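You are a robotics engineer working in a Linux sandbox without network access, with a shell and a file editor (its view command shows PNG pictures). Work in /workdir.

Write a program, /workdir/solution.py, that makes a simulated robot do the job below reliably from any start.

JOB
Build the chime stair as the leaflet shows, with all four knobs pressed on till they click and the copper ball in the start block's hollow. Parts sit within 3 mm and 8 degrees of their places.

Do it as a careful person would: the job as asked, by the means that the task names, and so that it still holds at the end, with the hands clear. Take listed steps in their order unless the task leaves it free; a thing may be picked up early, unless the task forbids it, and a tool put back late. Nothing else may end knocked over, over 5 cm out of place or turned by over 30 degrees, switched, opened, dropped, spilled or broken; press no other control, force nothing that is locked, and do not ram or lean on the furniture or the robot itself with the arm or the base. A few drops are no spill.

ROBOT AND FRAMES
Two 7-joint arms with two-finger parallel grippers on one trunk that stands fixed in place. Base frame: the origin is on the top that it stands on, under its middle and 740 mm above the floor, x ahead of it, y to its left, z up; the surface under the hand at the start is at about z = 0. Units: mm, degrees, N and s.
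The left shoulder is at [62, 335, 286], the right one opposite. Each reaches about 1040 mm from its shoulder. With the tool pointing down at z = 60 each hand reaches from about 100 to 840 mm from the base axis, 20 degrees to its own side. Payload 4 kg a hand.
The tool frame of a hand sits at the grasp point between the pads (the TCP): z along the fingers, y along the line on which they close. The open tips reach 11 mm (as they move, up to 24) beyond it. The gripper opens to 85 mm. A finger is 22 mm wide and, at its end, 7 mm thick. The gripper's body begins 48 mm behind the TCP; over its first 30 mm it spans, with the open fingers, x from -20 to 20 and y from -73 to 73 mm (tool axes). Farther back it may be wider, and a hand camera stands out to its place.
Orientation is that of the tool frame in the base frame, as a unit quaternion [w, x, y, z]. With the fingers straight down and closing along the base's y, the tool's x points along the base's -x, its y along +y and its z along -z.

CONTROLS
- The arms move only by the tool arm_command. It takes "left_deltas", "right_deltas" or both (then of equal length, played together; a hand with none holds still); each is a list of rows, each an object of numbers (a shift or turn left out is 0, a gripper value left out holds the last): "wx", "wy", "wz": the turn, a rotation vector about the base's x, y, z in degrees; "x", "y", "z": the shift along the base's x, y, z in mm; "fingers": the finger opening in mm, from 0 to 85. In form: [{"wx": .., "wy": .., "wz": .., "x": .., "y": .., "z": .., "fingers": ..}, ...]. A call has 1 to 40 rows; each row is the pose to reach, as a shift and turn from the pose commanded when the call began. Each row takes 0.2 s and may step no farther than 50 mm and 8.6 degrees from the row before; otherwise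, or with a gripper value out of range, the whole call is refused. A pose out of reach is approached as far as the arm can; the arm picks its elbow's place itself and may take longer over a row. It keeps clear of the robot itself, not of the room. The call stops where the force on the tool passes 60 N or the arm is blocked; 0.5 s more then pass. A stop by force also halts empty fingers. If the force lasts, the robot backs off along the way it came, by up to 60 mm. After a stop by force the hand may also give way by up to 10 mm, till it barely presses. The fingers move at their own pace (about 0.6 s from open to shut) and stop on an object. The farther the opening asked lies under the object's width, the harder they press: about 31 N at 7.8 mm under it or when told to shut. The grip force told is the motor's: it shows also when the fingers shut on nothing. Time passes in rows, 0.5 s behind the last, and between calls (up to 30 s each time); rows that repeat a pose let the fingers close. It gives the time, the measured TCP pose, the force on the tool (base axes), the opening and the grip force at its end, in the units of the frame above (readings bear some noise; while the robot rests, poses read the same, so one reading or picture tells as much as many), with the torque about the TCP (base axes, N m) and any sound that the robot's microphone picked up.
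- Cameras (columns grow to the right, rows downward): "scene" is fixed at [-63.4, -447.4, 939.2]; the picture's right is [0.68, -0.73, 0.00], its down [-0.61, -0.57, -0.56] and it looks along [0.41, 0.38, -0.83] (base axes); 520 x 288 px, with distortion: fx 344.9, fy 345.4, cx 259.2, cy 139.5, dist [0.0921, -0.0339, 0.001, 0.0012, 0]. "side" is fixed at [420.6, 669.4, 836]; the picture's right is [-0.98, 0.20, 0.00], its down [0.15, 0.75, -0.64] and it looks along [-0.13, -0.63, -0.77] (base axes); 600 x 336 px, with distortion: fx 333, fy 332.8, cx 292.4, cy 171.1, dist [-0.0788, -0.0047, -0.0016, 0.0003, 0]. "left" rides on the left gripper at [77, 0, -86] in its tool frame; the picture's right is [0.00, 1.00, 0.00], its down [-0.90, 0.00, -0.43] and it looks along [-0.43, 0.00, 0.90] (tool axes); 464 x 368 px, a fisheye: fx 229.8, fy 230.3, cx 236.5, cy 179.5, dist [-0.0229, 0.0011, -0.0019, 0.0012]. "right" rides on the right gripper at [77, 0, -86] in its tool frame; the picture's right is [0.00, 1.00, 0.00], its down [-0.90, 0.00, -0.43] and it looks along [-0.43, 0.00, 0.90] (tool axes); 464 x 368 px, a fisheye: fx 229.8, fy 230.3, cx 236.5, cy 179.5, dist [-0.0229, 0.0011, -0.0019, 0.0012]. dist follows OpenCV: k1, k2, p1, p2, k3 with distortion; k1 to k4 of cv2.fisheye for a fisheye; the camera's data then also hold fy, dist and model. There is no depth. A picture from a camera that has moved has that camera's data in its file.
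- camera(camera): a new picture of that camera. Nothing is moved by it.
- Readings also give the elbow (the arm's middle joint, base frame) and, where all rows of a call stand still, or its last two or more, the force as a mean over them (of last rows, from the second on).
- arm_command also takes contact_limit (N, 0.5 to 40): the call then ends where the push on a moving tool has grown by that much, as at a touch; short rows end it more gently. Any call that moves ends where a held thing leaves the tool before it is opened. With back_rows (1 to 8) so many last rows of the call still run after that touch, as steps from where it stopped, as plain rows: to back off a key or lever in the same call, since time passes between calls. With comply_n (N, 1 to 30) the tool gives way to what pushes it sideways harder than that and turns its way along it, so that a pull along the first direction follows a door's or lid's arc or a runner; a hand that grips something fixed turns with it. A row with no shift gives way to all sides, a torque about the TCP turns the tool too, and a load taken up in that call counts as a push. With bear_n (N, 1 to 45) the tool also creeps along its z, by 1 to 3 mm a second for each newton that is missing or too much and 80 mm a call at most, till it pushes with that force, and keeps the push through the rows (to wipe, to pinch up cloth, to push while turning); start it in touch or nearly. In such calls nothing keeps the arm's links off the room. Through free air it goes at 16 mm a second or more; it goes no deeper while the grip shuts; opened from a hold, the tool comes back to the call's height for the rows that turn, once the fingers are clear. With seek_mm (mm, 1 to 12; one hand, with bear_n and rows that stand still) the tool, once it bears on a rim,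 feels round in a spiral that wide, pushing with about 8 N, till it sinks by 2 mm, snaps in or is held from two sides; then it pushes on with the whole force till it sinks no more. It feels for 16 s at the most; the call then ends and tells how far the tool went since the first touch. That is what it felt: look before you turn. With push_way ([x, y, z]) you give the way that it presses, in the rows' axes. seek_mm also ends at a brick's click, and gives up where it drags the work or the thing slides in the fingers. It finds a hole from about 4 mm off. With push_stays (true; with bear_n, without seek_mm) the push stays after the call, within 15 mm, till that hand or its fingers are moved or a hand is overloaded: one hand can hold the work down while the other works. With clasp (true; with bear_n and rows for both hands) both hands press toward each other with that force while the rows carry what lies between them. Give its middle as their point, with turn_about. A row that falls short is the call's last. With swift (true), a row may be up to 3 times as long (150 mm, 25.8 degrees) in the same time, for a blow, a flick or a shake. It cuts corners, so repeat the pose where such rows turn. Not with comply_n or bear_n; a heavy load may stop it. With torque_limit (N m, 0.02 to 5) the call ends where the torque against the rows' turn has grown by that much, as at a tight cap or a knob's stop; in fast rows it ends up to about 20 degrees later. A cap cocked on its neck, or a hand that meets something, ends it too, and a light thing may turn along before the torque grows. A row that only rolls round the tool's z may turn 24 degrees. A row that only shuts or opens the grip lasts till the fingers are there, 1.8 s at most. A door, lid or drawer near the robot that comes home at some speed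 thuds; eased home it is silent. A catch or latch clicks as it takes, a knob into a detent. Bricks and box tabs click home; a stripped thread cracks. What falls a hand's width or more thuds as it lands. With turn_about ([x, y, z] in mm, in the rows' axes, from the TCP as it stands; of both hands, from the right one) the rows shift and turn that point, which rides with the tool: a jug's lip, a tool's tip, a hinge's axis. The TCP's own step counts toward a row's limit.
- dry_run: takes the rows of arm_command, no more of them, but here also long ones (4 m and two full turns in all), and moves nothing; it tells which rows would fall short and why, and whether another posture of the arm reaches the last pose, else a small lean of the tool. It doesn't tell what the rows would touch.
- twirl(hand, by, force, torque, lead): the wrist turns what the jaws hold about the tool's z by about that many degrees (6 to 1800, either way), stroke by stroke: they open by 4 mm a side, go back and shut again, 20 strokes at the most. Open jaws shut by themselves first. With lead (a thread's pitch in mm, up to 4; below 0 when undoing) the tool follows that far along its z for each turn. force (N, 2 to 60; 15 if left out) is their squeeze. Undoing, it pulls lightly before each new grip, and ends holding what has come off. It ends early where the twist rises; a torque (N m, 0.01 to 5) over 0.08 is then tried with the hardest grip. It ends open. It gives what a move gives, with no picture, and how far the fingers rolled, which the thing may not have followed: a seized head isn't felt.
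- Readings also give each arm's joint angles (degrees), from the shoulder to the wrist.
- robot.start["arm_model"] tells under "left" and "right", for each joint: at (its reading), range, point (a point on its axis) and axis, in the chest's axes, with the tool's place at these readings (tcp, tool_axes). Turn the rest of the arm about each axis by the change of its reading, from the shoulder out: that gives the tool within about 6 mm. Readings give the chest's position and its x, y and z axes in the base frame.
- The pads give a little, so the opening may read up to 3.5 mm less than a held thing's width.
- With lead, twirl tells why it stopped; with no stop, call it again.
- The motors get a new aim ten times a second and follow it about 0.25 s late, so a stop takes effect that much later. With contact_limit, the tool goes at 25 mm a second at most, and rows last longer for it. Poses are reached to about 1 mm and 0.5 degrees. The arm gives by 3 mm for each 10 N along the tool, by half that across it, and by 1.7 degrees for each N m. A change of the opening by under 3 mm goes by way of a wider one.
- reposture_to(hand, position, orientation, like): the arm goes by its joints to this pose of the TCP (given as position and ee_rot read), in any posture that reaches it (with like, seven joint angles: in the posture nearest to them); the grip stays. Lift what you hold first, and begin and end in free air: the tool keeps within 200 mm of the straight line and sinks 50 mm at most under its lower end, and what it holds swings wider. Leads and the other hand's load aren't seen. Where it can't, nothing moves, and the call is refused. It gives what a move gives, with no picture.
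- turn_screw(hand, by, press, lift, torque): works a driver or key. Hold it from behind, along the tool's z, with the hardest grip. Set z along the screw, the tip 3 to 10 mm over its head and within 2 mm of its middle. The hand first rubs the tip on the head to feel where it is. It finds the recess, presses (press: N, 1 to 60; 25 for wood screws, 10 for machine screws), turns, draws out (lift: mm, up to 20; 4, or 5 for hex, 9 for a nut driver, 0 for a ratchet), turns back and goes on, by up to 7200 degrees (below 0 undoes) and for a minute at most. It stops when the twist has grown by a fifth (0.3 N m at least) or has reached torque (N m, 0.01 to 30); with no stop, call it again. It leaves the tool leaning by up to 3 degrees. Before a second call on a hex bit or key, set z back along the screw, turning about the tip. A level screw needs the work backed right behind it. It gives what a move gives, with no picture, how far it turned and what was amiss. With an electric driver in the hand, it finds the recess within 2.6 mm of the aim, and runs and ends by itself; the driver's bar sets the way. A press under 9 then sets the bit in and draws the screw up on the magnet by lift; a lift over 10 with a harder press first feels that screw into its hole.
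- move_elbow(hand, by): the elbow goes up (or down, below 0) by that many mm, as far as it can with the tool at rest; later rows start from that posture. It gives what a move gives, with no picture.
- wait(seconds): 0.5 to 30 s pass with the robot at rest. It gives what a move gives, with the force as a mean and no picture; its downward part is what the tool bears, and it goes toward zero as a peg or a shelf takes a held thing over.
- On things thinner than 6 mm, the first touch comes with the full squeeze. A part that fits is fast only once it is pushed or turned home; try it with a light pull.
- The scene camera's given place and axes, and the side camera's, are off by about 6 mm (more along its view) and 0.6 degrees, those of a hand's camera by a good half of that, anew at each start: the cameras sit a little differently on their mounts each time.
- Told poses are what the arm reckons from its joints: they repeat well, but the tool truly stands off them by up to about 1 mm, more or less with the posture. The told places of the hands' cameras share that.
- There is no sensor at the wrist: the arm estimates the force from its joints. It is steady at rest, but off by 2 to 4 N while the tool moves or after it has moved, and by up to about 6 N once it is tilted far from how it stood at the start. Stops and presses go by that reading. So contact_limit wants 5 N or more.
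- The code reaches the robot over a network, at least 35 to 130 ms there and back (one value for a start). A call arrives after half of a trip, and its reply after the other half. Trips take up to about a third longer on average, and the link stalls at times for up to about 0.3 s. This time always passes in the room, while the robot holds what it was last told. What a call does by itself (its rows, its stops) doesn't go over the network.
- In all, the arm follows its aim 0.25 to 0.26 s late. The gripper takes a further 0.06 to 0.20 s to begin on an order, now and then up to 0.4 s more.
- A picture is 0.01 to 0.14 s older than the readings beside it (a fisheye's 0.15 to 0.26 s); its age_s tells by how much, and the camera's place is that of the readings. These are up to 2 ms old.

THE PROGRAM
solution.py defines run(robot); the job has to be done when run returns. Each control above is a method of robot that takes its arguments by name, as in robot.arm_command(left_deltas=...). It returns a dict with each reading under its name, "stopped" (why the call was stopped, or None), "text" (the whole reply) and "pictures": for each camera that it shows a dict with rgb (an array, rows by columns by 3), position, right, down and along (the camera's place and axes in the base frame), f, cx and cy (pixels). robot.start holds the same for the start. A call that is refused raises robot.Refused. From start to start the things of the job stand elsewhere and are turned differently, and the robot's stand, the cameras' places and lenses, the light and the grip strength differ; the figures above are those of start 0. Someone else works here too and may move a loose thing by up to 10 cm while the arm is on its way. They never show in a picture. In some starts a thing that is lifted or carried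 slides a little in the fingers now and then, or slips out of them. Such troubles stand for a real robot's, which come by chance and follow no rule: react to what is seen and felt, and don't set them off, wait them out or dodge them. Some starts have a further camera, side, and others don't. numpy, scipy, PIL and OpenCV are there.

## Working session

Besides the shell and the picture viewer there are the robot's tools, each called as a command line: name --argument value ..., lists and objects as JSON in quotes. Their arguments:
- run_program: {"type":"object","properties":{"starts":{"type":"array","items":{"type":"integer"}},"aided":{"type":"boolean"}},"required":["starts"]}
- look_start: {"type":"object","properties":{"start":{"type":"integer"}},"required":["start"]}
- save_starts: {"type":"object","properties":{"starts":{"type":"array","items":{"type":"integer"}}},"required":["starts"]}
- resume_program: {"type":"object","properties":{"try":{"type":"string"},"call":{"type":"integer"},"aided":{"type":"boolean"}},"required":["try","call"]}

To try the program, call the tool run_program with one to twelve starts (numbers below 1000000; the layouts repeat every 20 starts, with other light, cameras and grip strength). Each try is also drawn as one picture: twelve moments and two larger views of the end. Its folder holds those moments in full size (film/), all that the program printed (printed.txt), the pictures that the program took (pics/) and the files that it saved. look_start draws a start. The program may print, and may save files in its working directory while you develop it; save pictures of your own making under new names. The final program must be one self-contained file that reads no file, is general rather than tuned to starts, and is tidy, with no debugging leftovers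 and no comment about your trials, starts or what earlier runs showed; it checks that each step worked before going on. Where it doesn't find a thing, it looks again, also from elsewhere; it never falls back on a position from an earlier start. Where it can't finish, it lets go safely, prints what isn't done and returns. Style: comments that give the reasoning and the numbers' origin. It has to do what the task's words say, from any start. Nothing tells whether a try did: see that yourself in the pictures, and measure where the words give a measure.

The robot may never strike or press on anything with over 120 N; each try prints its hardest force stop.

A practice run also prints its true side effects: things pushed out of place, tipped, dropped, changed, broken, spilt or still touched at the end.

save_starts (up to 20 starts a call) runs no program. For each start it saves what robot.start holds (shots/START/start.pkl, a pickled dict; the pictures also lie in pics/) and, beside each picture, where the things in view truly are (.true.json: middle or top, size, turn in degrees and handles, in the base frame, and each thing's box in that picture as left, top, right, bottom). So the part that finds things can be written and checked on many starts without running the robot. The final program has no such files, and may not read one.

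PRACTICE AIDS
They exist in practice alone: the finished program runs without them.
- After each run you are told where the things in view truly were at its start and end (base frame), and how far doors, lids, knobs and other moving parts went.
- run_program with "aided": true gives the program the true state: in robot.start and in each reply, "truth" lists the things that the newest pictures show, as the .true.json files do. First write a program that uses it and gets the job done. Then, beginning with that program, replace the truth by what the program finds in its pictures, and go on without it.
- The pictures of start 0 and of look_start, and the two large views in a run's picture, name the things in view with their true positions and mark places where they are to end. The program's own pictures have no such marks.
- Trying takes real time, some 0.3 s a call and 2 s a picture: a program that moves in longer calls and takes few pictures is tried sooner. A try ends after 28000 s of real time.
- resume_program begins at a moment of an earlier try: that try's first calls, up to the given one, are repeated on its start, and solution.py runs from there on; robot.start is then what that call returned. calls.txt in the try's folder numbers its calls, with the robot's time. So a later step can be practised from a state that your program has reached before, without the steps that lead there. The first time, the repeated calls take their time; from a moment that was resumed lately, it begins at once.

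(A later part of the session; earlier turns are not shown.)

```bash
cd /workdir; cat src/a_frames.py src/b_shapes.py
```

```text
"""Build the chime stair with two arms and their hand cameras.

Every part is an edge model. It is found by sweeping that model over the pictures and
measured by fitting it to their edges. Just above its seat, the held part and the work are
measured in one picture, so that the errors of arm and camera cancel; force does the rest.

Lengths are in mm, angles in degrees, forces in N. Poses are 4 x 4 matrices. The parts'
sizes were measured by fitting these same models to close pictures from many sides.
"""
import collections
import contextlib
import functools
import itertools
import math
import re

import cv2
import numpy as np
from numpy.linalg import inv, norm
from scipy.spatial.transform import Rotation


# ---------------------------------------------------------------- poses

X, Y, Z = np.eye(3)


def placed(position, rotation):
    T = np.eye(4)
    T[:3, :3], T[:3, 3] = rotation.as_matrix(), position
    return T


def pose(x=0.0, y=0.0, z=0.0, wx=0.0, wy=0.0, wz=0.0):
    """The pose with this shift and this rotation vector."""
    return placed((x, y, z), Rotation.from_rotvec([wx, wy, wz], degrees=True))


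def numbers(T):
    """The inverse of pose()."""
    return np.r_[T[:3, 3], Rotation.from_matrix(T[:3, :3]).as_rotvec(degrees=True)]


def apply(T, points):
    return np.asarray(points, float) @ T[:3, :3].T + T[:3, 3]


def raised(T, height):
    return pose(z=height) @ T


def bearing(vector):
    """The direction of a vector, seen from above."""
    return math.degrees(math.atan2(vector[1], vector[0]))


def heading(T):
    return bearing(T[:3, 0])


def levelled(T, z):
    return pose(T[0, 3], T[1, 3], z, wz=heading(T))


def apart(A, B):
    """The level distance between two poses."""
    return norm(A[:2, 3] - B[:2, 3])


def turned(A, B):
    """The angle between two poses."""
    return norm(numbers(inv(A) @ B)[3:])


def tilt(T):
    return math.degrees(math.acos(np.clip(T[2, 2], -1, 1)))


def stood(up):
    """The shortest turn that makes the direction `up` point upward."""
    axis = unit(np.cross(up, Z) + 1e-6 * Y)
    return pose(0, 0, 0, *axis * math.degrees(math.acos(np.clip(unit(up)[2], -1, 1))))


def turns_about(point, *vectors):
    """No turn, and the turns by these rotation vectors about a point."""
    return [pose(*point, *vector) @ pose(*-np.array(point)) for vector in [(0, 0, 0), *vectors]]


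def by_first(entry):
    return entry[0]


def wrap(angle):
    return (angle + 180) % 360 - 180


def unit(v):
    return v / (norm(v, axis=-1, keepdims=True) + 1e-12)


def spoke(angle):
    return np.array([math.cos(math.radians(angle)), math.sin(math.radians(angle)), 0.0])


# ---------------------------------------------------------------- shapes

# An edge lies between a face and its neighbour. An OUTLINE shows while just one of the two is
# turned to the camera, a CREASE while both are, and a RIM whenever the face is. The light comes
# from above, so the last two need one face that is turned more upward than the other.
OUTLINE, RIM, CREASE = -1, 0, 1

# Tints: the mix of red, green and blue in which a face stands out from what is beside it.
LIGHT = (0.33, 0.33, 0.33)
DARK = (-0.33, -0.33, -0.33)
PLANK = (1.0, 0.0, -0.3)
WOOD = (0.8, 0.0, -0.8)
GREEN = (-0.5, 1.0, -0.5)
COPPER = (1.0, -0.2, -0.8)


class Shape:
    """Points on a thing's edges, for the cameras, and boxes that fill it, for hiding and
    for collisions. The origin is under its middle. It looks the same after `period` degrees."""

    def __init__(self, period=360, convex=False, long=None):
        self.period = period
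        self.long = long                    # its long axis, if it is longer than the fingers open
        self.convex = convex                # if so, it can't hide an edge that faces the camera
        self.edges = np.zeros((0, 13))      # point, face's normal, neighbour's normal, tint, kind
        self.solids = []                    # (pose, half sizes)
        self.hue = None                     # in degrees, where only its colour tells it from others

    def dot(self, point, face, neighbour, tint, kind):
        self.edges = np.vstack([self.edges, np.r_[point, face, neighbour, tint, kind]])

    def line(self, a, b, face, neighbour, tint, kind, spacing=3.0):
        a, b = np.asarray(a, float), np.asarray(b, float)
        count = max(1, round(norm(b - a) / spacing) - 1)
        for k in range(1, count + 1):
            self.dot(a + (b - a) * k / (count + 1), face, neighbour, tint, kind)

    def rectangle(self, T, a, b, tint, kind, hollow=False, inset=0.0, spacing=3.0):
        """The edge of a face 2a by 2b in the xy plane of T, or of a hollow in that plane."""
        for out, along, far, half in ((X, Y, a, b), (Y, X, b, a)):
            for s in (-1, 1):
                ends = apply(T, [s * far * out + e * (half - inset) * along for e in (-1, 1)])
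                outward = T[:3, :3] @ out * (-s if hollow else s)
                self.line(*ends, T[:3, 2], outward, tint, kind, spacing)

    def ring(self, centre, radius, tint, kind, hollow=False, count=16):
        for out in map(spoke, np.arange(count) * 360 / count):
            self.dot(centre + radius * out, Z, -out if hollow else out, tint, kind)

    def solid(self, xs, ys, zs, T=np.eye(4)):
        spans = np.array([xs, ys, zs], float)
        self.solids.append((T @ pose(*spans.mean(1)), np.ptp(spans, axis=1) / 2))

    def brick(self, a, b, height, tint, kinds):
        """The edges of a box 2a by 2b that stands on the origin."""
        for kind in kinds:
            self.rectangle(pose(z=height), a, b, tint, kind)
            self.rectangle(pose(wx=180), a, b, tint, kind)
            for u, v in itertools.product((-X, X), (-Y, Y)):
                self.line(a * u + b * v, a * u + b * v + height * Z, u, v, tint, kind)

    def wall(self, x, y, radius, bottom, top, tint, spacing=2.5):
        """The outline of an upright cylinder, as that of a prism of 24 sides."""
        for angle in range(0, 360, 15):
            low, high = (np.array([x, y, z]) + radius * spoke(angle) for z in (bottom, top))
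            self.line(low, high, spoke(angle + 7.5), spoke(angle - 7.5), tint, OUTLINE, spacing)

    def drum(self, x, y, radius, bottom, top, tint=None):
        """An upright cylinder. Its solid is a prism of 4 or 8 sides; with a tint, it has edges."""
        if radius < 4:
            self.solid((x - radius, x + radius), (y - radius, y + radius), (bottom, top))
        else:
            a, b = radius * 0.92, radius * 0.38
            for angle in (0, 45, 90, 135):
                self.solid((-a, a), (-b, b), (bottom, top), pose(x, y, wz=angle))
        if tint is not None:
            self.wall(x, y, radius, bottom, top, tint)
            self.ring((x, y, top), radius, tint, OUTLINE, count=24)
            for out in map(spoke, range(0, 360, 15)):
                self.dot((x, y, bottom) + radius * out, out, -Z, tint, OUTLINE)

    def add(self, other, T):
        """Make another shape, at T, a piece of this one."""
        edges = other.edges.copy()
        edges[:, :3] = apply(T, edges[:, :3])
        for k in (3, 6):
            edges[:, k:k + 3] = edges[:, k:k + 3] @ T[:3, :3].T
        self.edges = np.vstack([self.edges, edges])
        self.solids += [(T @ S, half) for S, half in other.solids]

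    def turned_to(self, sight, up):
        """The edges that the light brings out. The face that comes first is, for an outline, the
        one turned more towards `sight`, and for a crease the one turned more upward."""
        edges = self.edges.copy()
        kind, fold = edges[:, 12], edges[:, 3:6] - edges[:, 6:9]
        swap = (kind == OUTLINE) & ((sight * fold).sum(1) < 0) | (kind == CREASE) & (fold @ up < 0)
        edges[swap, 3:9] = np.roll(edges[swap, 3:9], 3, axis=1)
        return edges[(kind == OUTLINE) | (edges[:, 3:6] @ up > 0.3)]

    def facing(self, eye, up):
        """The edge points that show from `eye`, if nothing is in the way."""
        edges = self.turned_to(eye - self.edges[:, :3], up)
        face, neighbour = (((eye - edges[:, :3]) * edges[:, k:k + 3]).sum(1) for k in (3, 6))
        return edges[(face > 0) & (neighbour * edges[:, 12] >= 0)]

    def lying(self, up):
        """The pose in which it lies on the origin with its direction `up` upward."""
        T = stood(up)
        x, y, _ = apply(T, self.middle)
        return pose(-x, -y, -apply(T, self.edges[:, :3])[:, 2].min()) @ T

    def middle(self):
        return (self.skin.min(0) + self.skin.max(0)) / 2

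    def skin(self):
        """Points all over the solids, close together on the small ones."""
        points = []
        for T, half in self.solids:
            spacing = np.clip(half.min(), 4, 12)
            axes = [np.linspace(-h, h, 2 + int(2 * h / spacing)) for h in half]
            grid = np.stack(np.meshgrid(*axes), -1).reshape(-1, 3)
            points.append(apply(T, grid[(np.abs(grid) > half - 1e-6).any(1)]))
        return np.vstack(points)


class Sphere(Shape):
    def __init__(self, radius, tint):
        super().__init__(period=0, convex=True)
        self.radius = radius
        self.ring((0, 0, radius), radius, tint, RIM, count=24)
        self.drum(0, 0, radius, 0, 2 * radius)

    def facing(self, eye, up):
        """A ball's outline is the ring that lies across the line of sight. Its outermost
        0.45 mm mirror the surroundings and so lose their colour."""
        sight = unit(eye - self.radius * Z)
        across = unit(np.cross(sight, [0.6, 0.8, 0.0]))
        edges = self.edges.copy()
        edges[:, 6:9] = self.edges[:, 6:8] @ np.array([across, np.cross(sight, across)])
        edges[:, 3:6] = sight
        edges[:, :3] = self.radius * Z + (self.radius - 0.45) * edges[:, 6:9]
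        return edges


BASE_TOP = 22.0
SEAT = 16.0             # height of the floors of grooves and pockets
TRAY_FLOOR, TRAY_RIM, RAILS = 4.0, 10.5, 13.0
CLIPS = 88.5            # the stringers wait 27 to either side of this line on their tray
STEP = 27.0             # length of a stringer's step; each is 8 lower than the last
WASHER = 2.0            # a bar rests on washers this high
GROOVES = [pose(0, s * 35.3, SEAT, wz=-s * 4.88) for s in (-1, 1)]
BAR_LENGTHS = (150.0, 141.6, 133.6, 122.5, 115.7, 106.1)
BAR_COLOURS = {         # hue and tint
    'red': (2, (1.0, -0.5, -0.5)), 'orange': (27, (0.8, 0.0, -0.8)),
    'yellow': (53, (0.5, 0.5, -1.0)), 'green': (136, (-0.8, 0.8, 0.0)),
    'blue': (220, (-0.8, 0.0, 0.8)), 'purple': (272, (0.2, -0.9, 0.7))}
EYES = (np.array([-98.0, 0, 57]), np.array([98.0, 0, 0]))       # undersides of a fence's eyes
EYE_HEIGHT = 14.0
EYE_FACES = [pose(*eye + EYE_HEIGHT * Z) for eye in EYES] + [pose(*eye, wy=180) for eye in EYES]
RAIL = pose(z=35.6, wy=16.2)        # the middle of a fence's rail, with x along it
POST = 21.8             # a post stands this high over its collar
HOLLOW = 3.0            # depth of the ball's hollow


def step_top(k):
    return 64.0 - 8 * k


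def base_shape():
    """x runs from START to END; the grooves draw together towards END."""
    shape = Shape()
    top = pose(z=BASE_TOP)
    shape.rectangle(top, 134.5, 74.5, PLANK, RIM, inset=6, spacing=5)
    for groove in GROOVES:
        shape.rectangle(raised(groove, BASE_TOP - SEAT), 81.5, 6.35, PLANK, RIM, hollow=True)
    shape.rectangle(top @ pose(-106), 22.4, 25.45, PLANK, RIM, hollow=True)
    shape.rectangle(top @ pose(106), 21.4, 25.45, PLANK, RIM, hollow=True)
    shape.solid((-135, 135), (-75, 75), (0, BASE_TOP))
    return shape


def stringer_shape():
    """x runs from the high end to the low one."""
    shape = Shape(long=X)
    for k in range(6):
        top, a, b = step_top(k), (k - 3) * STEP, (k - 2) * STEP
        pin = (k - 2.5) * 27.1
        shape.solid((a, b), (-6, 6), (0, top))
        shape.drum(pin, 0, 1.7, top, top + 12)
        shape.ring((pin, 0, top + WASHER), 5.0, DARK, OUTLINE, count=12)
        shape.ring((pin, 0, top), 5.0, DARK, CREASE, count=12)
        for side in (-Y, Y):
            shape.line((a, 0, top) + 6 * side, (b, 0, top) + 6 * side, Z, side, WOOD, OUTLINE)
            shape.line((a, 0, top) + 6 * side, (b, 0, top) + 6 * side, Z, side, PLANK, CREASE)
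            shape.line((a, 0, 0) + 6 * side, (b, 0, 0) + 6 * side, side, -Z, WOOD, OUTLINE, 7)
        shape.line((b, -6, top), (b, 6, top), Z, X, PLANK, CREASE, 2)
    for end, top in ((-X, step_top(0)), (X, step_top(5))):
        foot = 81 * end
        shape.line(foot - 6 * Y, foot + 6 * Y, end, -Z, WOOD, OUTLINE, 2)
        shape.line(foot + (0, -6, top), foot + (0, 6, top), Z, end, WOOD, OUTLINE, 2)
        for side in (-Y, Y):
            shape.line(foot + 6 * side, foot + 6 * side + top * Z, end, side, WOOD, OUTLINE)
    shape.line((-81, -6, step_top(0)), (-81, 6, step_top(0)), Z, -X, PLANK, CREASE, 2)
    return shape


def bar_shape(k, hue, tint):
    """The bar for step k; it is long along y, and its holes match the pins on that step."""
    shape = Shape(period=180, long=Y)
    shape.hue, half = hue, BAR_LENGTHS[k] / 2
    shape.brick(11, half, 5, tint, [OUTLINE])
    shape.solid((-11, 11), (-half, half), (0, 5))
    holes = Shape()
    for s in (-1, 1):
        holes.ring((0, s * (35.35 - (k - 2.5) * 2.305), 0), 2.55, DARK, RIM, count=12)
    for face in (pose(z=5), pose(wy=180)):
        shape.add(holes, face)
    return shape


def add_posts(shape, x, foot, collar):
    """Two posts, each with a collar on which a fence's eye rests."""
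    for y in (-16, 16):
        shape.drum(x, y, 7, foot, collar)
        shape.ring((x, y, collar), 7, LIGHT, RIM)
        shape.drum(x, y, 3, collar, collar + POST - 1)
        shape.wall(x, y, 3, collar, collar + POST - 1, LIGHT)
        shape.ring((x, y, collar + POST - 0.5), 2.8, LIGHT, OUTLINE, count=12)


def block_shape():
    shape = Shape()
    shape.brick(22, 25, 78, LIGHT, [OUTLINE, CREASE])
    shape.solid((-22, 22), (-25, 25), (0, 78))
    shape.ring((-12, 0, 78), 6.6, LIGHT, RIM, hollow=True)
    add_posts(shape, 8, 78, 84.7)
    return shape


def box_shape():
    shape = Shape()
    shape.brick(21, 25, 25, LIGHT, [OUTLINE, CREASE])
    shape.rectangle(pose(z=25), 18, 22, LIGHT, RIM, hollow=True)
    for s in (-1, 1):
        shape.solid((s * 18, s * 21), (-25, 25), (0, 25))
        shape.solid((-21, 21), (s * 22, s * 25), (0, 25))
    shape.solid((-21, 21), (-25, 25), (0, 3))
    add_posts(shape, -8, 3, 27.7)
    return shape


def fence_shape():
    """Two eyes and, between them, a round rail."""
    shape, hole, rail = Shape(long=X), Shape(), Shape()
    hole.ring((0, 0, 0), 3.4, GREEN, RIM, hollow=True, count=12)
    for x, y, z in EYES:
        shape.drum(x, y, 7, z, z + EYE_HEIGHT, GREEN)
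    for face in EYE_FACES:
        shape.add(hole, face)
    rail.wall(0, 0, 4.25, -92, 92, GREEN, spacing=4)
    rail.solid((-3.9, 3.9), (-4, 4), (-95, 95))
    shape.add(rail, RAIL @ pose(wy=90))
    return shape


def fence_stand_shape():
    """The two pegs on which a fence waits; its origin is the fence's."""
    shape = Shape()
    for x, y, z in EYES:
        shape.drum(x, y, 7, -6, z - 2)
        shape.drum(x, y, 1.5, z, z + 10)
    return shape


def knob_shape():
    shape = Shape(period=0, convex=True)
    shape.drum(0, 0, 7.5, 0, 13, DARK)
    return shape


def leaflet_shape():
    """An A3 sheet on a wedge that leans it back by 30 degrees; the origin is its foot."""
    shape = Shape()
    sheet = pose(wy=-60) @ pose(148.5)
    shape.rectangle(sheet, 148.5, 210, LIGHT, RIM, spacing=10)
    shape.edges = shape.edges[shape.edges[:, 2] < 200]
    shape.solid((-148.5, 148.5), (-210, 210), (-120, 0), sheet)
    shape.solid((90, 200), (-210, 210), (0, 150))
    return shape


def walls_shape():
    """The two walls that meet at the table's far right corner."""
    shape = Shape()
    shape.solid((0, 300), (-300, 1500), (0, 1500))
    shape.solid((-1000, 300), (-300, 0), (0, 1500))
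    return shape


def tray_shape():
    """A floor and a thin rim. The edges are those of the dark tray."""
    shape, a, b = Shape(period=180), 143, 148.5
    shape.rectangle(pose(z=TRAY_RIM), a, b, DARK, OUTLINE, inset=6, spacing=8)
    shape.solid((-a, a), (-b, b), (0, TRAY_FLOOR))
    for angle, far, half in ((0, a, b), (90, b, a), (180, a, b), (270, b, a)):
        side = pose(wz=angle)
        foot = apply(side, [(far, 6 - half, 0), (far, half - 6, 0)])
        shape.line(*foot, side[:3, 0], -Z, DARK, OUTLINE, 8)
        shape.solid((far - 3, far), (-half, half), (0, TRAY_RIM), side)
    return shape


def pale_tray_shape():
    """It has two rails for the bars, and two pairs of clips for each stringer."""
    shape = tray_shape()
    for y in (-82, -41):
        shape.solid((-140, 140), (y - 3, y + 3), (0, RAILS))
    for x, y, s in itertools.product((-55, 55), (CLIPS - 27, CLIPS + 27), (-1, 1)):
        shape.solid((x - 10, x + 10), (y + 6.5 * s, y + 9.5 * s), (0, 12))
    return shape


def mounts_shape():
    """The table, the robot's trunk with its pole, and the columns of the two arms."""
    shape = Shape()
    shape.solid((-200, 1200), (-1200, 1200), (-100, 0))
    shape.drum(0, 0, 54, 0, 140)
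    shape.drum(-10, 0, 35, 0, 900)
    for y in (-330, 330):
        shape.drum(60, y, 54, 0, 340)
    return shape


def link_shape(length):
    """A link is 46 in radius; the rest is the room that one arm leaves the other."""
    shape = Shape()
    shape.drum(0, 0, 100, -60, length + 60)
    return shape


def idle_hand_shape():
    """All that a hand and its camera take up, and 35 to spare."""
    shape = Shape()
    shape.drum(0, 0, 135, -365, 25)
    return shape


def tip_reach(gap):
    """How far the finger tips stand beyond the TCP: they swing on links 57 mm long."""
    return math.sqrt(57.15 ** 2 - (gap / 2 - 5.2) ** 2) - 32.8


@functools.lru_cache(maxsize=None)
def hand_shape(gap):
    """Gripper, camera and wrist, in the tool's frame; the last two with 5 mm to spare."""
    shape = Shape()
    tip, pad = tip_reach(gap), gap / 2
    for s in (-1, 1):
        shape.solid((-11, 11), (s * pad, s * (pad + 7)), (tip - 6, tip))
        shape.solid((-11, 11), (s * pad, s * (pad + 13.5)), (tip - 40, tip - 6))
        shape.solid((-16, 16), (s * (pad + 3), s * (pad + 27)), (tip - 62, tip - 36))
        shape.solid((-20, 20), (s * (pad / 2 + 4), s * (pad / 2 + 50)), (-60, tip - 58))
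    shape.solid((-20, 20), (-73, 73), (-85, -55))
    shape.solid((-61, 103), (-27, 27), (-127, -79))
    shape.solid((-53, 85), (-53, 53), (-177, -133))
    shape.drum(0, 0, 46, -133, -80)
    shape.drum(0, 0, 51, -365, -133)
    return shape


class Solids:
    """The solids of several (shape, pose) pairs, ready for tests with many points."""

    def __init__(self, placed):
        solids = [(T @ S, half) for shape, T in placed for S, half in shape.solids]
        self.centre = np.array([T[:3, 3] for T, _ in solids]).reshape(-1, 3)
        self.axes = np.array([T[:3, :3] for T, _ in solids]).reshape(-1, 3, 3)
        self.half = np.array([half for _, half in solids]).reshape(-1, 3)

    def near(self, low, high):
        """Those that may reach into the box between two corners."""
        extent = np.einsum('kij,kj->ki', np.abs(self.axes), self.half)
        some = ((self.centre + extent > low) & (self.centre - extent < high)).all(1)
        return self.centre[some, None], self.axes[some], self.half[some, None]

    def clearance(self, points, enough):
        """The least distance from the points to a solid (below 0: inside), up to `enough`."""
        least = enough
        for centre, axes, half in zip(*self.near(points.min(0) - enough, points.max(0) + enough)):
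            out = np.abs((points - centre) @ axes) - half
            worst = out.max(1)
            close = worst < least
            if close.any():
                outside = norm(np.maximum(out[close], 0), axis=1)
                least = min(least, (outside + np.minimum(worst[close], 0)).min())
        return least

    def hide(self, points, eye, margin):
        """Which points are hidden from `eye` by a solid that is grown by `margin`."""
        ends = np.vstack([points, eye])
        centre, axes, half = self.near(ends.min(0) - 2, ends.max(0) + 2)
        start = (points - centre) @ axes
        way = (eye - centre) @ axes - start + 1e-9
        a, b = (-half - margin - start) / way, (half + margin - start) / way
        enter, leave = np.minimum(a, b).max(2), np.maximum(a, b).min(2)
        return ((enter < leave) & (leave > 0) & (enter < 1)).any(0)

    def screen(self, shape, T, eye):
        """Whether they stand in front of a good part of a shape."""
        return self.hide(apply(T, shape.skin) + Z, eye, 0.5).mean() > 0.25


class Relief:
    """A map of how high the things stand, each grown by `margin` to all sides. It leaves out
    those that are too tall to pass over."""

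    CELL, FIRST = 4.0, np.array([-400.0, -1100.0])

    def __init__(self, placed, margin):
        self.heights = np.zeros((350, 550), np.float32)
        solids = Solids(placed)
        for centre, axes, half in zip(solids.centre, solids.axes, solids.half + self.CELL / 2):
            extent = np.abs(axes) @ half
            if self.CELL < centre[2] + extent[2] < 300:
                (i0, i1), (j0, j1) = self.cells(np.array([centre - extent, centre + extent]))
                cells = np.dstack(np.mgrid[i0:i1 + 1, j0:j1 + 1]) * self.CELL + self.FIRST
                start = cells @ axes[:2] - centre @ axes        # upright lines through the cells
                a, b = ((s * half - start) / (axes[2] + 1e-9) for s in (-1, 1))
                enter, leave = np.minimum(a, b).max(2), np.maximum(a, b).min(2)
                patch = self.heights[i0:i1 + 1, j0:j1 + 1]
                patch[:] = np.maximum(patch, (leave - self.CELL / 2) * (enter < leave))
        disc = cv2.getStructuringElement(cv2.MORPH_ELLIPSE, [2 * round(margin / self.CELL) + 1] * 2)
        self.heights = cv2.dilate(self.heights, disc)

    def cells(self, points):
        cells = np.round((points[:, :2] - self.FIRST) / self.CELL).astype(int)
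        return tuple(np.clip(cells, 0, np.array(self.heights.shape) - 1).T)

    def under(self, points):
        return self.heights[self.cells(points)]
```

```bash
cd /workdir; cat src/c_vision.py src/d_arm.py
```

```text
# ---------------------------------------------------------------- vision

CAMERA = pose(77, 0, -86, wy=-25.5) @ pose(wz=90)       # a hand camera, in its tool's frame


class Guess:
    """A pose to be fitted, and how far it may be off along and about the axes of `pivot`,
    a frame that rides with it."""

    def __init__(self, T, spread, pivot=np.eye(4)):
        self.pivot = pivot
        self.frame = self.prior = T @ pivot
        self.spread = np.array(spread, float)

    @property
    def T(self):
        return self.frame @ inv(self.pivot)

    def strayed(self):
        return numbers(inv(self.prior) @ self.frame)


class View:
    """A picture of a hand's fisheye camera."""

    def __init__(self, picture, tcp, mount, gap):
        self.focal = np.array([picture['f'], picture['fy']])
        self.middle = np.array([picture['cx'], picture['cy']])
        self.distortion = np.array(picture['dist'], float)
        # The camera's axes are told more finely than the tool's; the place is the tool's.
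        axes = np.array([picture['right'], picture['down'], picture['along']]).T
        self.tool = placed(tcp, Rotation.from_matrix(axes @ CAMERA[:3, :3].T))
        self.mount = mount                  # how the camera truly sits, against its told place
        self.error = Guess(np.eye(4), [0.4] * 3 + [0.08] * 3)       # the arm's own error here
        rgb = np.asarray(picture['rgb'], np.float32)
        self.light = rgb * rgb / 255        # blurred edges are even-sided only in linear light
        self.log = np.log(rgb + 8)          # steps in this don't depend on lamp or colour cast
        self.free = self.free_area(gap)

    @property
    def T(self):
        return self.tool @ CAMERA @ self.error.T @ self.mount.T

    @property
    def eye(self):
        return self.T[:3, 3]

    def project(self, points):
        q = apply(inv(self.T), points)
        r = np.hypot(q[..., 0], q[..., 1]) + 1e-9
        angle = np.arctan2(r, q[..., 2])
        bent = angle * np.polyval(np.r_[self.distortion[::-1], 1], angle * angle)
        return q[..., :2] * (bent / r)[..., None] * self.focal + self.middle

    def free_area(self, gap):
        """The pixels inside the lens's circle that don't show the hand itself."""
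        free = np.zeros(self.log.shape[:2], np.uint8)
        cv2.circle(free, tuple(int(v) for v in self.middle), int(1.05 * self.focal[0]), 1, -1)
        free[:3] = free[-3:] = free[:, :3] = free[:, -3:] = 0
        corners = np.array(list(itertools.product((-1, 0, 1), repeat=3)))
        for T, half in hand_shape(round(gap)).solids[:9]:
            pixels = self.project(apply(self.tool @ T, corners * half))
            cv2.fillConvexPoly(free, cv2.convexHull(pixels.round().astype(np.int32)), 0)
        return cv2.erode(free, np.ones((7, 7), np.uint8))

    def sample(self, image, pixels, mode=cv2.INTER_LINEAR):
        return cv2.remap(image, pixels.astype(np.float32), None, mode)

    def shows(self, points):
        pixels = self.project(np.reshape(points, (-1, 1, 3)))
        return self.sample(self.free, pixels, cv2.INTER_NEAREST)[:, 0] > 0

    def hue_miss(self, shape, T):
        """How far the hue of a shape's middle is from what it should be. Where a channel is
        burnt out, the hue is false; so the dimmer half of the points is asked."""
        points = apply(T, shape.skin * [0.6, 0.8, 1])
        points = points[self.shows(points)]
        if len(points) < len(shape.skin) / 4:
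            return math.nan
        rgb = np.sqrt(self.sample(self.light, self.project(points[:, None]))[:, 0])
        dim = np.median(rgb[rgb.max(1) <= np.median(rgb.max(1))], axis=0)
        return abs(wrap(cv2.cvtColor(dim[None, None], cv2.COLOR_RGB2HSV)[0, 0, 0] - shape.hue))

    def shade(self, points, T, others):
        """How dark some points of a level face show, if the face is at T; None unless all of it
        is in view, and at 20 degrees or more. The even slope of the hand's shadow is taken out."""
        plane, points = points + Z, apply(T, points)
        if (unit(self.eye - points[0]) @ T[:3, 2] < 0.34 or not self.shows(points).all()
                or others.hide(points, self.eye, -0.5).any()):
            return None
        light = self.sample(self.log, self.project(points[:, None]))[:, 0].mean(1)
        return plane @ np.linalg.lstsq(plane, light, rcond=None)[0] - light

    def table_corner(self):
        """The table is bluer than the walls, by 4 to 10 percent. Ahead and to the right, find
        where that ends. None if the picture doesn't show it."""
        xs, ys = np.arange(150.0, 900, 5), np.arange(-200.0, -900, -5)
        pixels = self.project(np.dstack([*np.meshgrid(xs, ys), np.zeros((len(ys), len(xs)))]))
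        blue = self.sample(self.log @ np.float32([-1, 0.5, 0.5]), pixels)
        free = self.sample(self.free, pixels, cv2.INTER_NEAREST) > 0

        def foot(ticks, lines, masks):
            # The upper quartile of a line is the table's, even if a tray lies across most of it.
            profile = [np.percentile(line[mask], 75) if mask.sum() > 8 else math.nan
                       for line, mask in zip(lines, masks)]
            fall = np.nan_to_num(np.convolve(profile, [-1] * 6 + [1] * 6, 'valid') / 6)
            steps = np.flatnonzero(fall > 0.02)         # the last one is the wall's
            return ticks[steps[-1] + 2] if len(steps) else None

        y = foot(ys, blue[:, xs < 650], free[:, xs < 650])
        if y is None:
            return None
        rows = (ys > y + 20) & (ys < y + 250)
        x = foot(xs[xs > 600], blue[rows][:, xs > 600].T, free[rows][:, xs > 600].T)
        return None if x is None else pose(x, y)

    def find_edges(self, shape, T, others, reach):
        """Look across each visible edge of a shape, within `reach` pixels, for the step in its
        tint. Gives the points, the edges' normals in the picture, the offsets in pixels, and
        weights from 0 (no step) to 1 (a step of about a fifth of the brightness)."""
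        edges = shape.facing(apply(inv(T), self.eye), T[2, :3])
        points = apply(T, edges[:, :3])
        face, out = edges[:, 3:6] @ T[:3, :3].T, edges[:, 6:9] @ T[:3, :3].T
        pixels = self.project(points)
        along = self.project(points + unit(np.cross(face, out))) - pixels
        seen = self.shows(points) & (norm(along, axis=1) > 0.2)
        seen[seen] = ~others.hide(points[seen], self.eye, np.array([1.2, 1.2, -1.0]))
        if not shape.convex:
            seen[seen] = ~Solids([(shape, T)]).hide(points[seen], self.eye, -0.5)
        if not seen.any():
            return np.zeros((0, 3)), np.zeros((0, 2)), np.zeros(0), np.zeros(0)
        edges, points, pixels, along = edges[seen], points[seen], pixels[seen], unit(along[seen])
        normal = along[:, ::-1] * [-1, 1]
        normal *= np.sign(((self.project(points + out[seen]) - pixels) * normal).sum(1))[:, None]

        at = np.arange(-reach - 2, reach + 2.01, 0.5)
        across = pixels[:, None] + at[:, None] * normal[:, None]
        # On the shiny ball, the highlight would outweigh the outline in linear light.
        shiny = isinstance(shape, Sphere)
        image = self.log if shiny else self.light
        colour = sum(self.sample(image, across + k * along[:, None]) for k in (-1.2, 0, 1.2))
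        value = (colour * edges[:, None, 9:12]).sum(2)
        fall = value[:, :-4] + value[:, 1:-3] - value[:, 3:-1] - value[:, 4:]
        at = at[2:-2]
        peak = (fall[:, 1:-1] >= fall[:, :-2]) & (fall[:, 1:-1] > fall[:, 2:])
        liking = np.where(peak, fall[:, 1:-1] * np.exp(-(at[1:-1] / reach) ** 2), 0)
        rows, best = np.arange(len(points)), liking.argmax(1) + 1
        before, top, after = (fall[rows, best + k] for k in (-1, 0, 1))
        offset = at[best] + 0.25 * (before - after) / np.minimum(before - 2 * top + after, -1e-6)
        contrast = top / (3 if shiny else colour[rows, best + 2].mean(1) + 10)
        weight = np.clip(contrast / 0.25 - 0.15, 0, 1) * (liking.max(1) > 0)
        return points, normal, np.where(weight > 0, offset, 0), weight

    def sweep(self, shape, centre, radius, z, yaws=None, keep=4):
        """Slide and turn a shape's level edges over the plane at height z, within a square
        round `centre`. Gives the poses that match best."""
        edges = shape.turned_to(Z, Z)
        edges = edges[(edges[:, 5] > 0.05) & (edges[:, 8] < 0.3) | (edges[:, 8] < -0.95)]
        edges = edges[::1 + len(edges) // 260]
        size = norm(edges[:, :2], axis=1).max()
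        cell = float(np.clip(size / 20, 1.5, 4))
        cells, rim = 2 * int(radius / cell) + 1, int(size / cell) + 2
        ticks = (np.arange(cells + 2 * rim) - rim - cells // 2) * cell
        gx, gy = np.meshgrid(centre[0] + ticks, centre[1] + ticks)
        # An edge at the foot of a side shows on the camera's side, like a crease at its top.
        foot = edges[:, 8] < -0.95
        normals = np.where(foot[:, None], edges[:, 3:5], edges[:, 6:8])
        kinds = np.where(foot, CREASE, edges[:, 12])
        slopes, answers = {}, {}

        def answer(level, tint, kind, sector):
            """Real part: the step in this direction. Imaginary part: whether it is in view."""
            if (level, tint) not in slopes:
                pixels = self.project(np.dstack([gx, gy, np.full_like(gx, z + level)]))
                image = self.sample(self.log @ np.float32(tint), pixels)
                slopes[level, tint] = (np.gradient(cv2.GaussianBlur(image, (0, 0), 0.8)),
                                       self.sample(self.free, pixels, cv2.INTER_NEAREST) > 0)
            if (level, tint, kind, sector) not in answers:
                (dy, dx), free = slopes[level, tint]
                nx, ny, _ = spoke(sector * 22.5)
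                free = free & (kind * (nx * (self.eye[0] - gx) + ny * (self.eye[1] - gy)) >= 0)
                step = np.tanh(-(nx * dx + ny * dy) / 0.08)
                answers[level, tint, kind, sector] = (free * (step + 1j)).astype(np.complex64)
            return answers[level, tint, kind, sector]

        if yaws is None:
            yaws = np.arange(0, max(shape.period, 1), min(10, 80 * cell / size))
        keys = [(4 * round(e[2] / 4), tuple(e[9:12]), kind) for e, kind in zip(edges, kinds)]
        best, best_yaw = np.full((cells, cells), -1.0), np.zeros((cells, cells))
        for yaw in yaws:
            places = (apply(pose(wz=yaw), edges[:, :3]) / cell).round().astype(int) + rim
            sectors = np.round((np.degrees(np.arctan2(*normals.T[::-1])) + yaw) / 22.5) % 16
            total = np.zeros((cells, cells), np.complex64)
            for (i, j, _), key, sector in zip(places, keys, sectors):
                total += answer(*key, sector)[j:j + cells, i:i + cells]
            score = total.real / (total.imag + 0.2 * len(edges))
            best_yaw[score > best] = yaw
            best = np.maximum(best, score)
        found = []
        for _ in range(keep):
            j, i = np.unravel_index(best.argmax(), best.shape)
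            if best[j, i] > 0.15:
                found.append(pose(gx[0, i + rim], gy[j + rim, 0], z, wz=best_yaw[j, i]))
            cv2.circle(best, (int(i), int(j)), int(min(size + 3, 20) / cell), -1, -1)
        return found


def fit(views, things, others=(), reaches=(5, 3, 2, 1.5), calibrate=False):
    """Move the guesses in `things`, a list of (shape, Guess), until their edges lie on those
    in the views: robust Gauss-Newton, with a search that narrows from round to round.
    `others` are (shape, pose) pairs that may stand in the way. With `calibrate`, the camera's
    mount and the arm's error in each view are fitted too.
    Gives for each thing the share of its visible edge points that were met; a thing of which
    little is in view gets a low share."""
    guesses = [guess for _, guess in things]
    if calibrate:
        guesses += [view.error for view in views] + list({view.mount for view in views})
    column = {guess: 6 * k for k, guess in enumerate(guesses)}
    # Blur and shadows make a thing look a little fatter or leaner than it is, which must not be
    # taken for its distance. So each gets one more unknown: that growth, of 0.3 pixels or so.
    growth = np.zeros(len(things))
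    stiffness = np.concatenate([*(guess.spread for guess in guesses), growth + 0.3]) ** -2.0
    for reach in reaches:
        slopes, offsets, weights, owners = [], [], [], []
        for k, (shape, guess) in enumerate(things):
            rest = Solids([*others, *((s, g.T) for s, g in things if g is not guess)])
            for view in views:
                points, normal, offset, weight = view.find_edges(shape, guess.T, rest, reach)
                pixels = view.project(points)
                pull = np.stack([((view.project(points + 0.1 * axis) - pixels) * normal).sum(1)
                                 for axis in (X, Y, Z)], 1) / 0.1
                slope = np.zeros((len(points), len(stiffness)))
                slope[:, k - len(things)] = 1
                for link, T, sign in ((guess, guess.frame, 1), (view.error, view.T, -1),
                                      (view.mount, view.T, -1)):
                    if link in column:
                        lever = np.radians(np.cross(points - T[:3, 3], pull))
                        slope[:, column[link]:column[link] + 6] = sign * np.hstack(
                            [pull @ T[:3, :3], lever @ T[:3, :3]])
                slopes.append(slope)
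                offsets.append(offset)
                weights.append(weight)
                owners.append(np.full(len(points), k))
        J, offset, weight, owner = map(np.concatenate, (slopes, offsets, weights, owners))
        strayed = np.concatenate([*(guess.strayed() for guess in guesses), growth])
        step, miss = np.zeros(len(stiffness)), offset * 0
        for _ in range(8):
            # Neighbouring points share their errors, so each counts as good to 0.7 pixels only.
            trust = weight / (1 + (miss / max(0.4, reach / 5)) ** 2) / 0.7 ** 2
            step = np.linalg.solve(J.T @ (J * trust[:, None]) + np.diag(stiffness),
                                   J.T @ (trust * offset) - stiffness * strayed)
            miss = offset - J @ step
        for guess in guesses:
            guess.frame = guess.frame @ pose(*step[column[guess]:column[guess] + 6])
    met = np.minimum(2 * weight, 1) * (np.abs(miss) < 0.8)
    return [met[owner == k].sum() / ((owner == k).sum() + np.clip(len(shape.edges) / 20, 8, 15))
            for k, (shape, _) in enumerate(things)]


# ---------------------------------------------------------------- arms

class Trouble(Exception):
    """A step didn't go as planned."""


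# From the robot's arm model: the links from shoulder to elbow, to wrist, to TCP.
UPPER_ARM, FOREARM, HAND = 421.0, 314.5, 310.0

OPEN_BY = 13            # the fingers pass a part this much wider than it is
SQUEEZE = 8             # asking for this much less than the width gives the full 31 N


def downward(x, y, z, facing):
    """The tool pointing down, with its camera on the side that `facing` tells."""
    return pose(x, y, z, wz=facing) @ pose(wx=180)


def way_up(T):
    """The direction in which a hand comes and goes: as upright as can be along its pads."""
    return unit(Z - T[2, 1] * T[:3, 1])


def backed(T, distance):
    return pose(*distance * way_up(T)) @ T


class Arm:
    def __init__(self, robot, side):
        self.robot, self.side = robot, side
        self.sign = 1 if side == 'left' else -1
        self.shoulder = np.array([60.0, 330 * self.sign, 286])
        self.mount = Guess(np.eye(4), [4] * 3 + [0.5] * 3)
        self.load = None                    # the part in its fingers
        self.parked = True
        self.read(robot.start)

    def read(self, reply):
        w, x, y, z = reply[self.side + '_ee_rot']
        self.T = placed(reply[self.side + '_position'], Rotation.from_quat([x, y, z, w]))
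        self.gap = reply[self.side + '_finger_gap']
        self.clicked = bool(re.search('heard:.*(snap|click)', reply['text']))
        self.force = np.array(reply[self.side + '_contact_force'])  #DBG
        log(self, reply)  #DBG
        if self.load and not self.holds(self.load.grip):
            self.load.last_seen, self.load.strayed = self.T @ self.load.held, True
            self.load = None
            self.fingers(self.gap + OPEN_BY)    # else the robot stops the next move for the loss
            raise Trouble('it slipped out of the fingers')
        return reply.get('stopped')

    def call(self, control, **arguments):
        """Use one of the robot's controls. Tells why it stopped early, if it did."""
        try:
            return self.read(getattr(self.robot, control)(**arguments))
        except self.robot.Refused as refusal:
            raise Trouble(f'the robot refused a move ({refusal})') from None

    def holds(self, grip, slack=2.5):
        """The pads give, so the opening reads up to 3.5 mm under the width."""
        return -4.5 < self.gap - grip.width < slack

    def posture(self, T):
        """The joint angles for a pose with the elbow straight up, where it is clear of the
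        walls and the work; None if that needs a joint within a few degrees of its end."""
        wrist = T[:3, 3] - HAND * T[:3, 2] - self.shoulder
        cosine = (wrist @ wrist - UPPER_ARM ** 2 - FOREARM ** 2) / (2 * UPPER_ARM * FOREARM)
        if not -0.8 < cosine < 0.93:
            return None
        elbow = math.acos(cosine)
        lift = (math.atan2(math.hypot(*wrist[:2]), wrist[2])
                - math.atan2(FOREARM * math.sin(elbow), UPPER_ARM + FOREARM * cosine))
        swing, lift, elbow = np.degrees([math.atan2(wrist[1], wrist[0]), lift, elbow])
        R = (pose(wz=swing) @ pose(wy=lift + elbow))[:3, :3].T @ T[:3, :3]
        twist, bend, roll = np.degrees([math.atan2(R[1, 2], R[0, 2]), math.acos(R[2, 2]),
                                        math.atan2(R[2, 1], -R[2, 0])])
        s = self.sign
        joints = np.array([-s * swing, lift, 0, elbow, s * twist, bend, wrap(s * roll + 180)])
        if abs(swing) > 130 or abs(twist) > 110 or not 12 < bend < 112 or abs(joints[6]) > 166:
            return None
        return joints

    def links(self, joints):
        """The poses of upper arm, forearm and tool: the inverse of posture()."""
        swing, lift, _, elbow, twist, bend, roll = joints
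        s = self.sign
        upper = pose(*self.shoulder, wz=-s * swing) @ pose(wy=lift)
        fore = upper @ pose(z=UPPER_ARM, wy=elbow)
        wrist = fore @ pose(z=FOREARM, wz=s * twist) @ pose(wy=bend)
        return upper, fore, wrist @ pose(z=HAND, wz=s * roll - 180)

    def body(self, T, hand):
        """The arm with its tool at T, as (shape, pose) pairs."""
        joints = self.posture(T)
        links = [] if joints is None else self.links(joints)
        return [(hand, T), *zip(map(link_shape, (UPPER_ARM, FOREARM)), links)]

    def room(self, T, gap, solids, enough):
        """The hand's clearance at T and on the way down to it, up to `enough`."""
        if self.posture(T) is None or self.posture(raised(T, 120)) is None:
            return -math.inf
        skin = apply(T, hand_shape(round(gap)).skin)
        for height in (1.5, 20, 50):        # the tips may come close to what is under them
            if enough > 0:
                enough = solids.clearance(skin + height * way_up(T), enough)
        return enough

    def room_to_grip(self, T, grip, solids):
        """The same for the open hand and for the nearly shut one, which must catch nothing else."""
        room = self.room(T, grip.width + OPEN_BY, solids, 3.0)
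        skin = apply(backed(T, 1.5), hand_shape(round(grip.width + 3)).skin)
        return solids.clearance(skin, room) if room > 0 else room

    def command(self, rows, fingers=None, **options):
        keys = ('x', 'y', 'z', 'wx', 'wy', 'wz')
        grip = {} if fingers is None else {'fingers': float(fingers)}
        options[self.side + '_deltas'] = [dict(zip(keys, map(float, row)), **grip) for row in rows]
        note('cmd', len(rows), np.round(rows[-1], 2), fingers, {k: v for k, v in options.items() if 'deltas' not in k})  #DBG
        return self.call('arm_command', **options)

    def glide(self, shift, turn=(0, 0, 0), step=25.0, **options):
        """A straight move in rows of at most `step` mm, and one more to settle."""
        count = min(39, max(1, math.ceil(norm(shift) / step), math.ceil(norm(turn) / 8)))
        rows = [np.r_[shift, turn] * min(k / count, 1) for k in range(1, count + 2)]
        return self.command(rows, **options)

    def move(self, goal, **options):
        """Rows count from the pose that was last asked for. If something had held the tool off
        that, it takes a second move, and a careful one, to get there."""
        for _ in range(2):
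            turn = Rotation.from_matrix(goal[:3, :3] @ self.T[:3, :3].T).as_rotvec(degrees=True)
            stopped = self.glide(goal[:3, 3] - self.T[:3, 3], turn, **options)
            if stopped or norm(goal[:3, 3] - self.T[:3, 3]) < 6:
                return stopped
            options['contact_limit'] = 10
        raise Trouble('the arm fell short')

    def descend(self, goal, step=5):
        """Go down to where nothing should be, ready to stop at a touch."""
        stopped = self.move(goal, step=step, contact_limit=10)
        if stopped and norm(goal[:3, 3] - self.T[:3, 3]) > 2.5:
            raise Trouble('something is in the way')
        return stopped

    def trim(self, position, point=(0, 0, 0), within=0.3):
        """Friction in the joints leaves the tool half a mm off or more. Nudge it until `point`,
        which rides with it, is at `position`."""
        for _ in range(4):
            miss = position - apply(self.T, point)
            if norm(miss[:2]) < within and abs(miss[2]) < 0.8:
                return
            self.glide(0.7 * miss)

    def swing(self, goal):
        """Go by the joints. Unlike long rows, this doesn't let the elbow wander off."""
        x, y, z, w = Rotation.from_matrix(goal[:3, :3]).as_quat().tolist()
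        note('swing', numbers(goal)[:3].round(), round(heading(goal)), self.posture(goal).round())  #DBG
        stopped = self.call('reposture_to', hand=self.side, position=goal[:3, 3].tolist(),
                            orientation=[w, x, y, z], like=self.posture(goal).tolist())
        if stopped:
            raise Trouble(stopped)

    def fingers(self, gap):
        self.command(np.zeros((2, 6)), fingers=np.clip(gap, 0, 85))

    def let_go(self, away):
        """Open the fingers by less than they took to pass the part, and draw them clear."""
        self.load = None
        self.fingers(self.gap + OPEN_BY - 3)
        self.glide(55 * away, step=12)

    def look(self):
        """The arm creeps on for a moment after a move, and a picture is a quarter second old."""
        self.call('wait', seconds=0.5)
        picture = self.robot.camera(camera=self.side)['pictures'][self.side]
        view = View(picture, self.T[:3, 3], self.mount, self.gap)
        keep(view, self, picture)  #DBG
        self.T = view.tool
        return view
```

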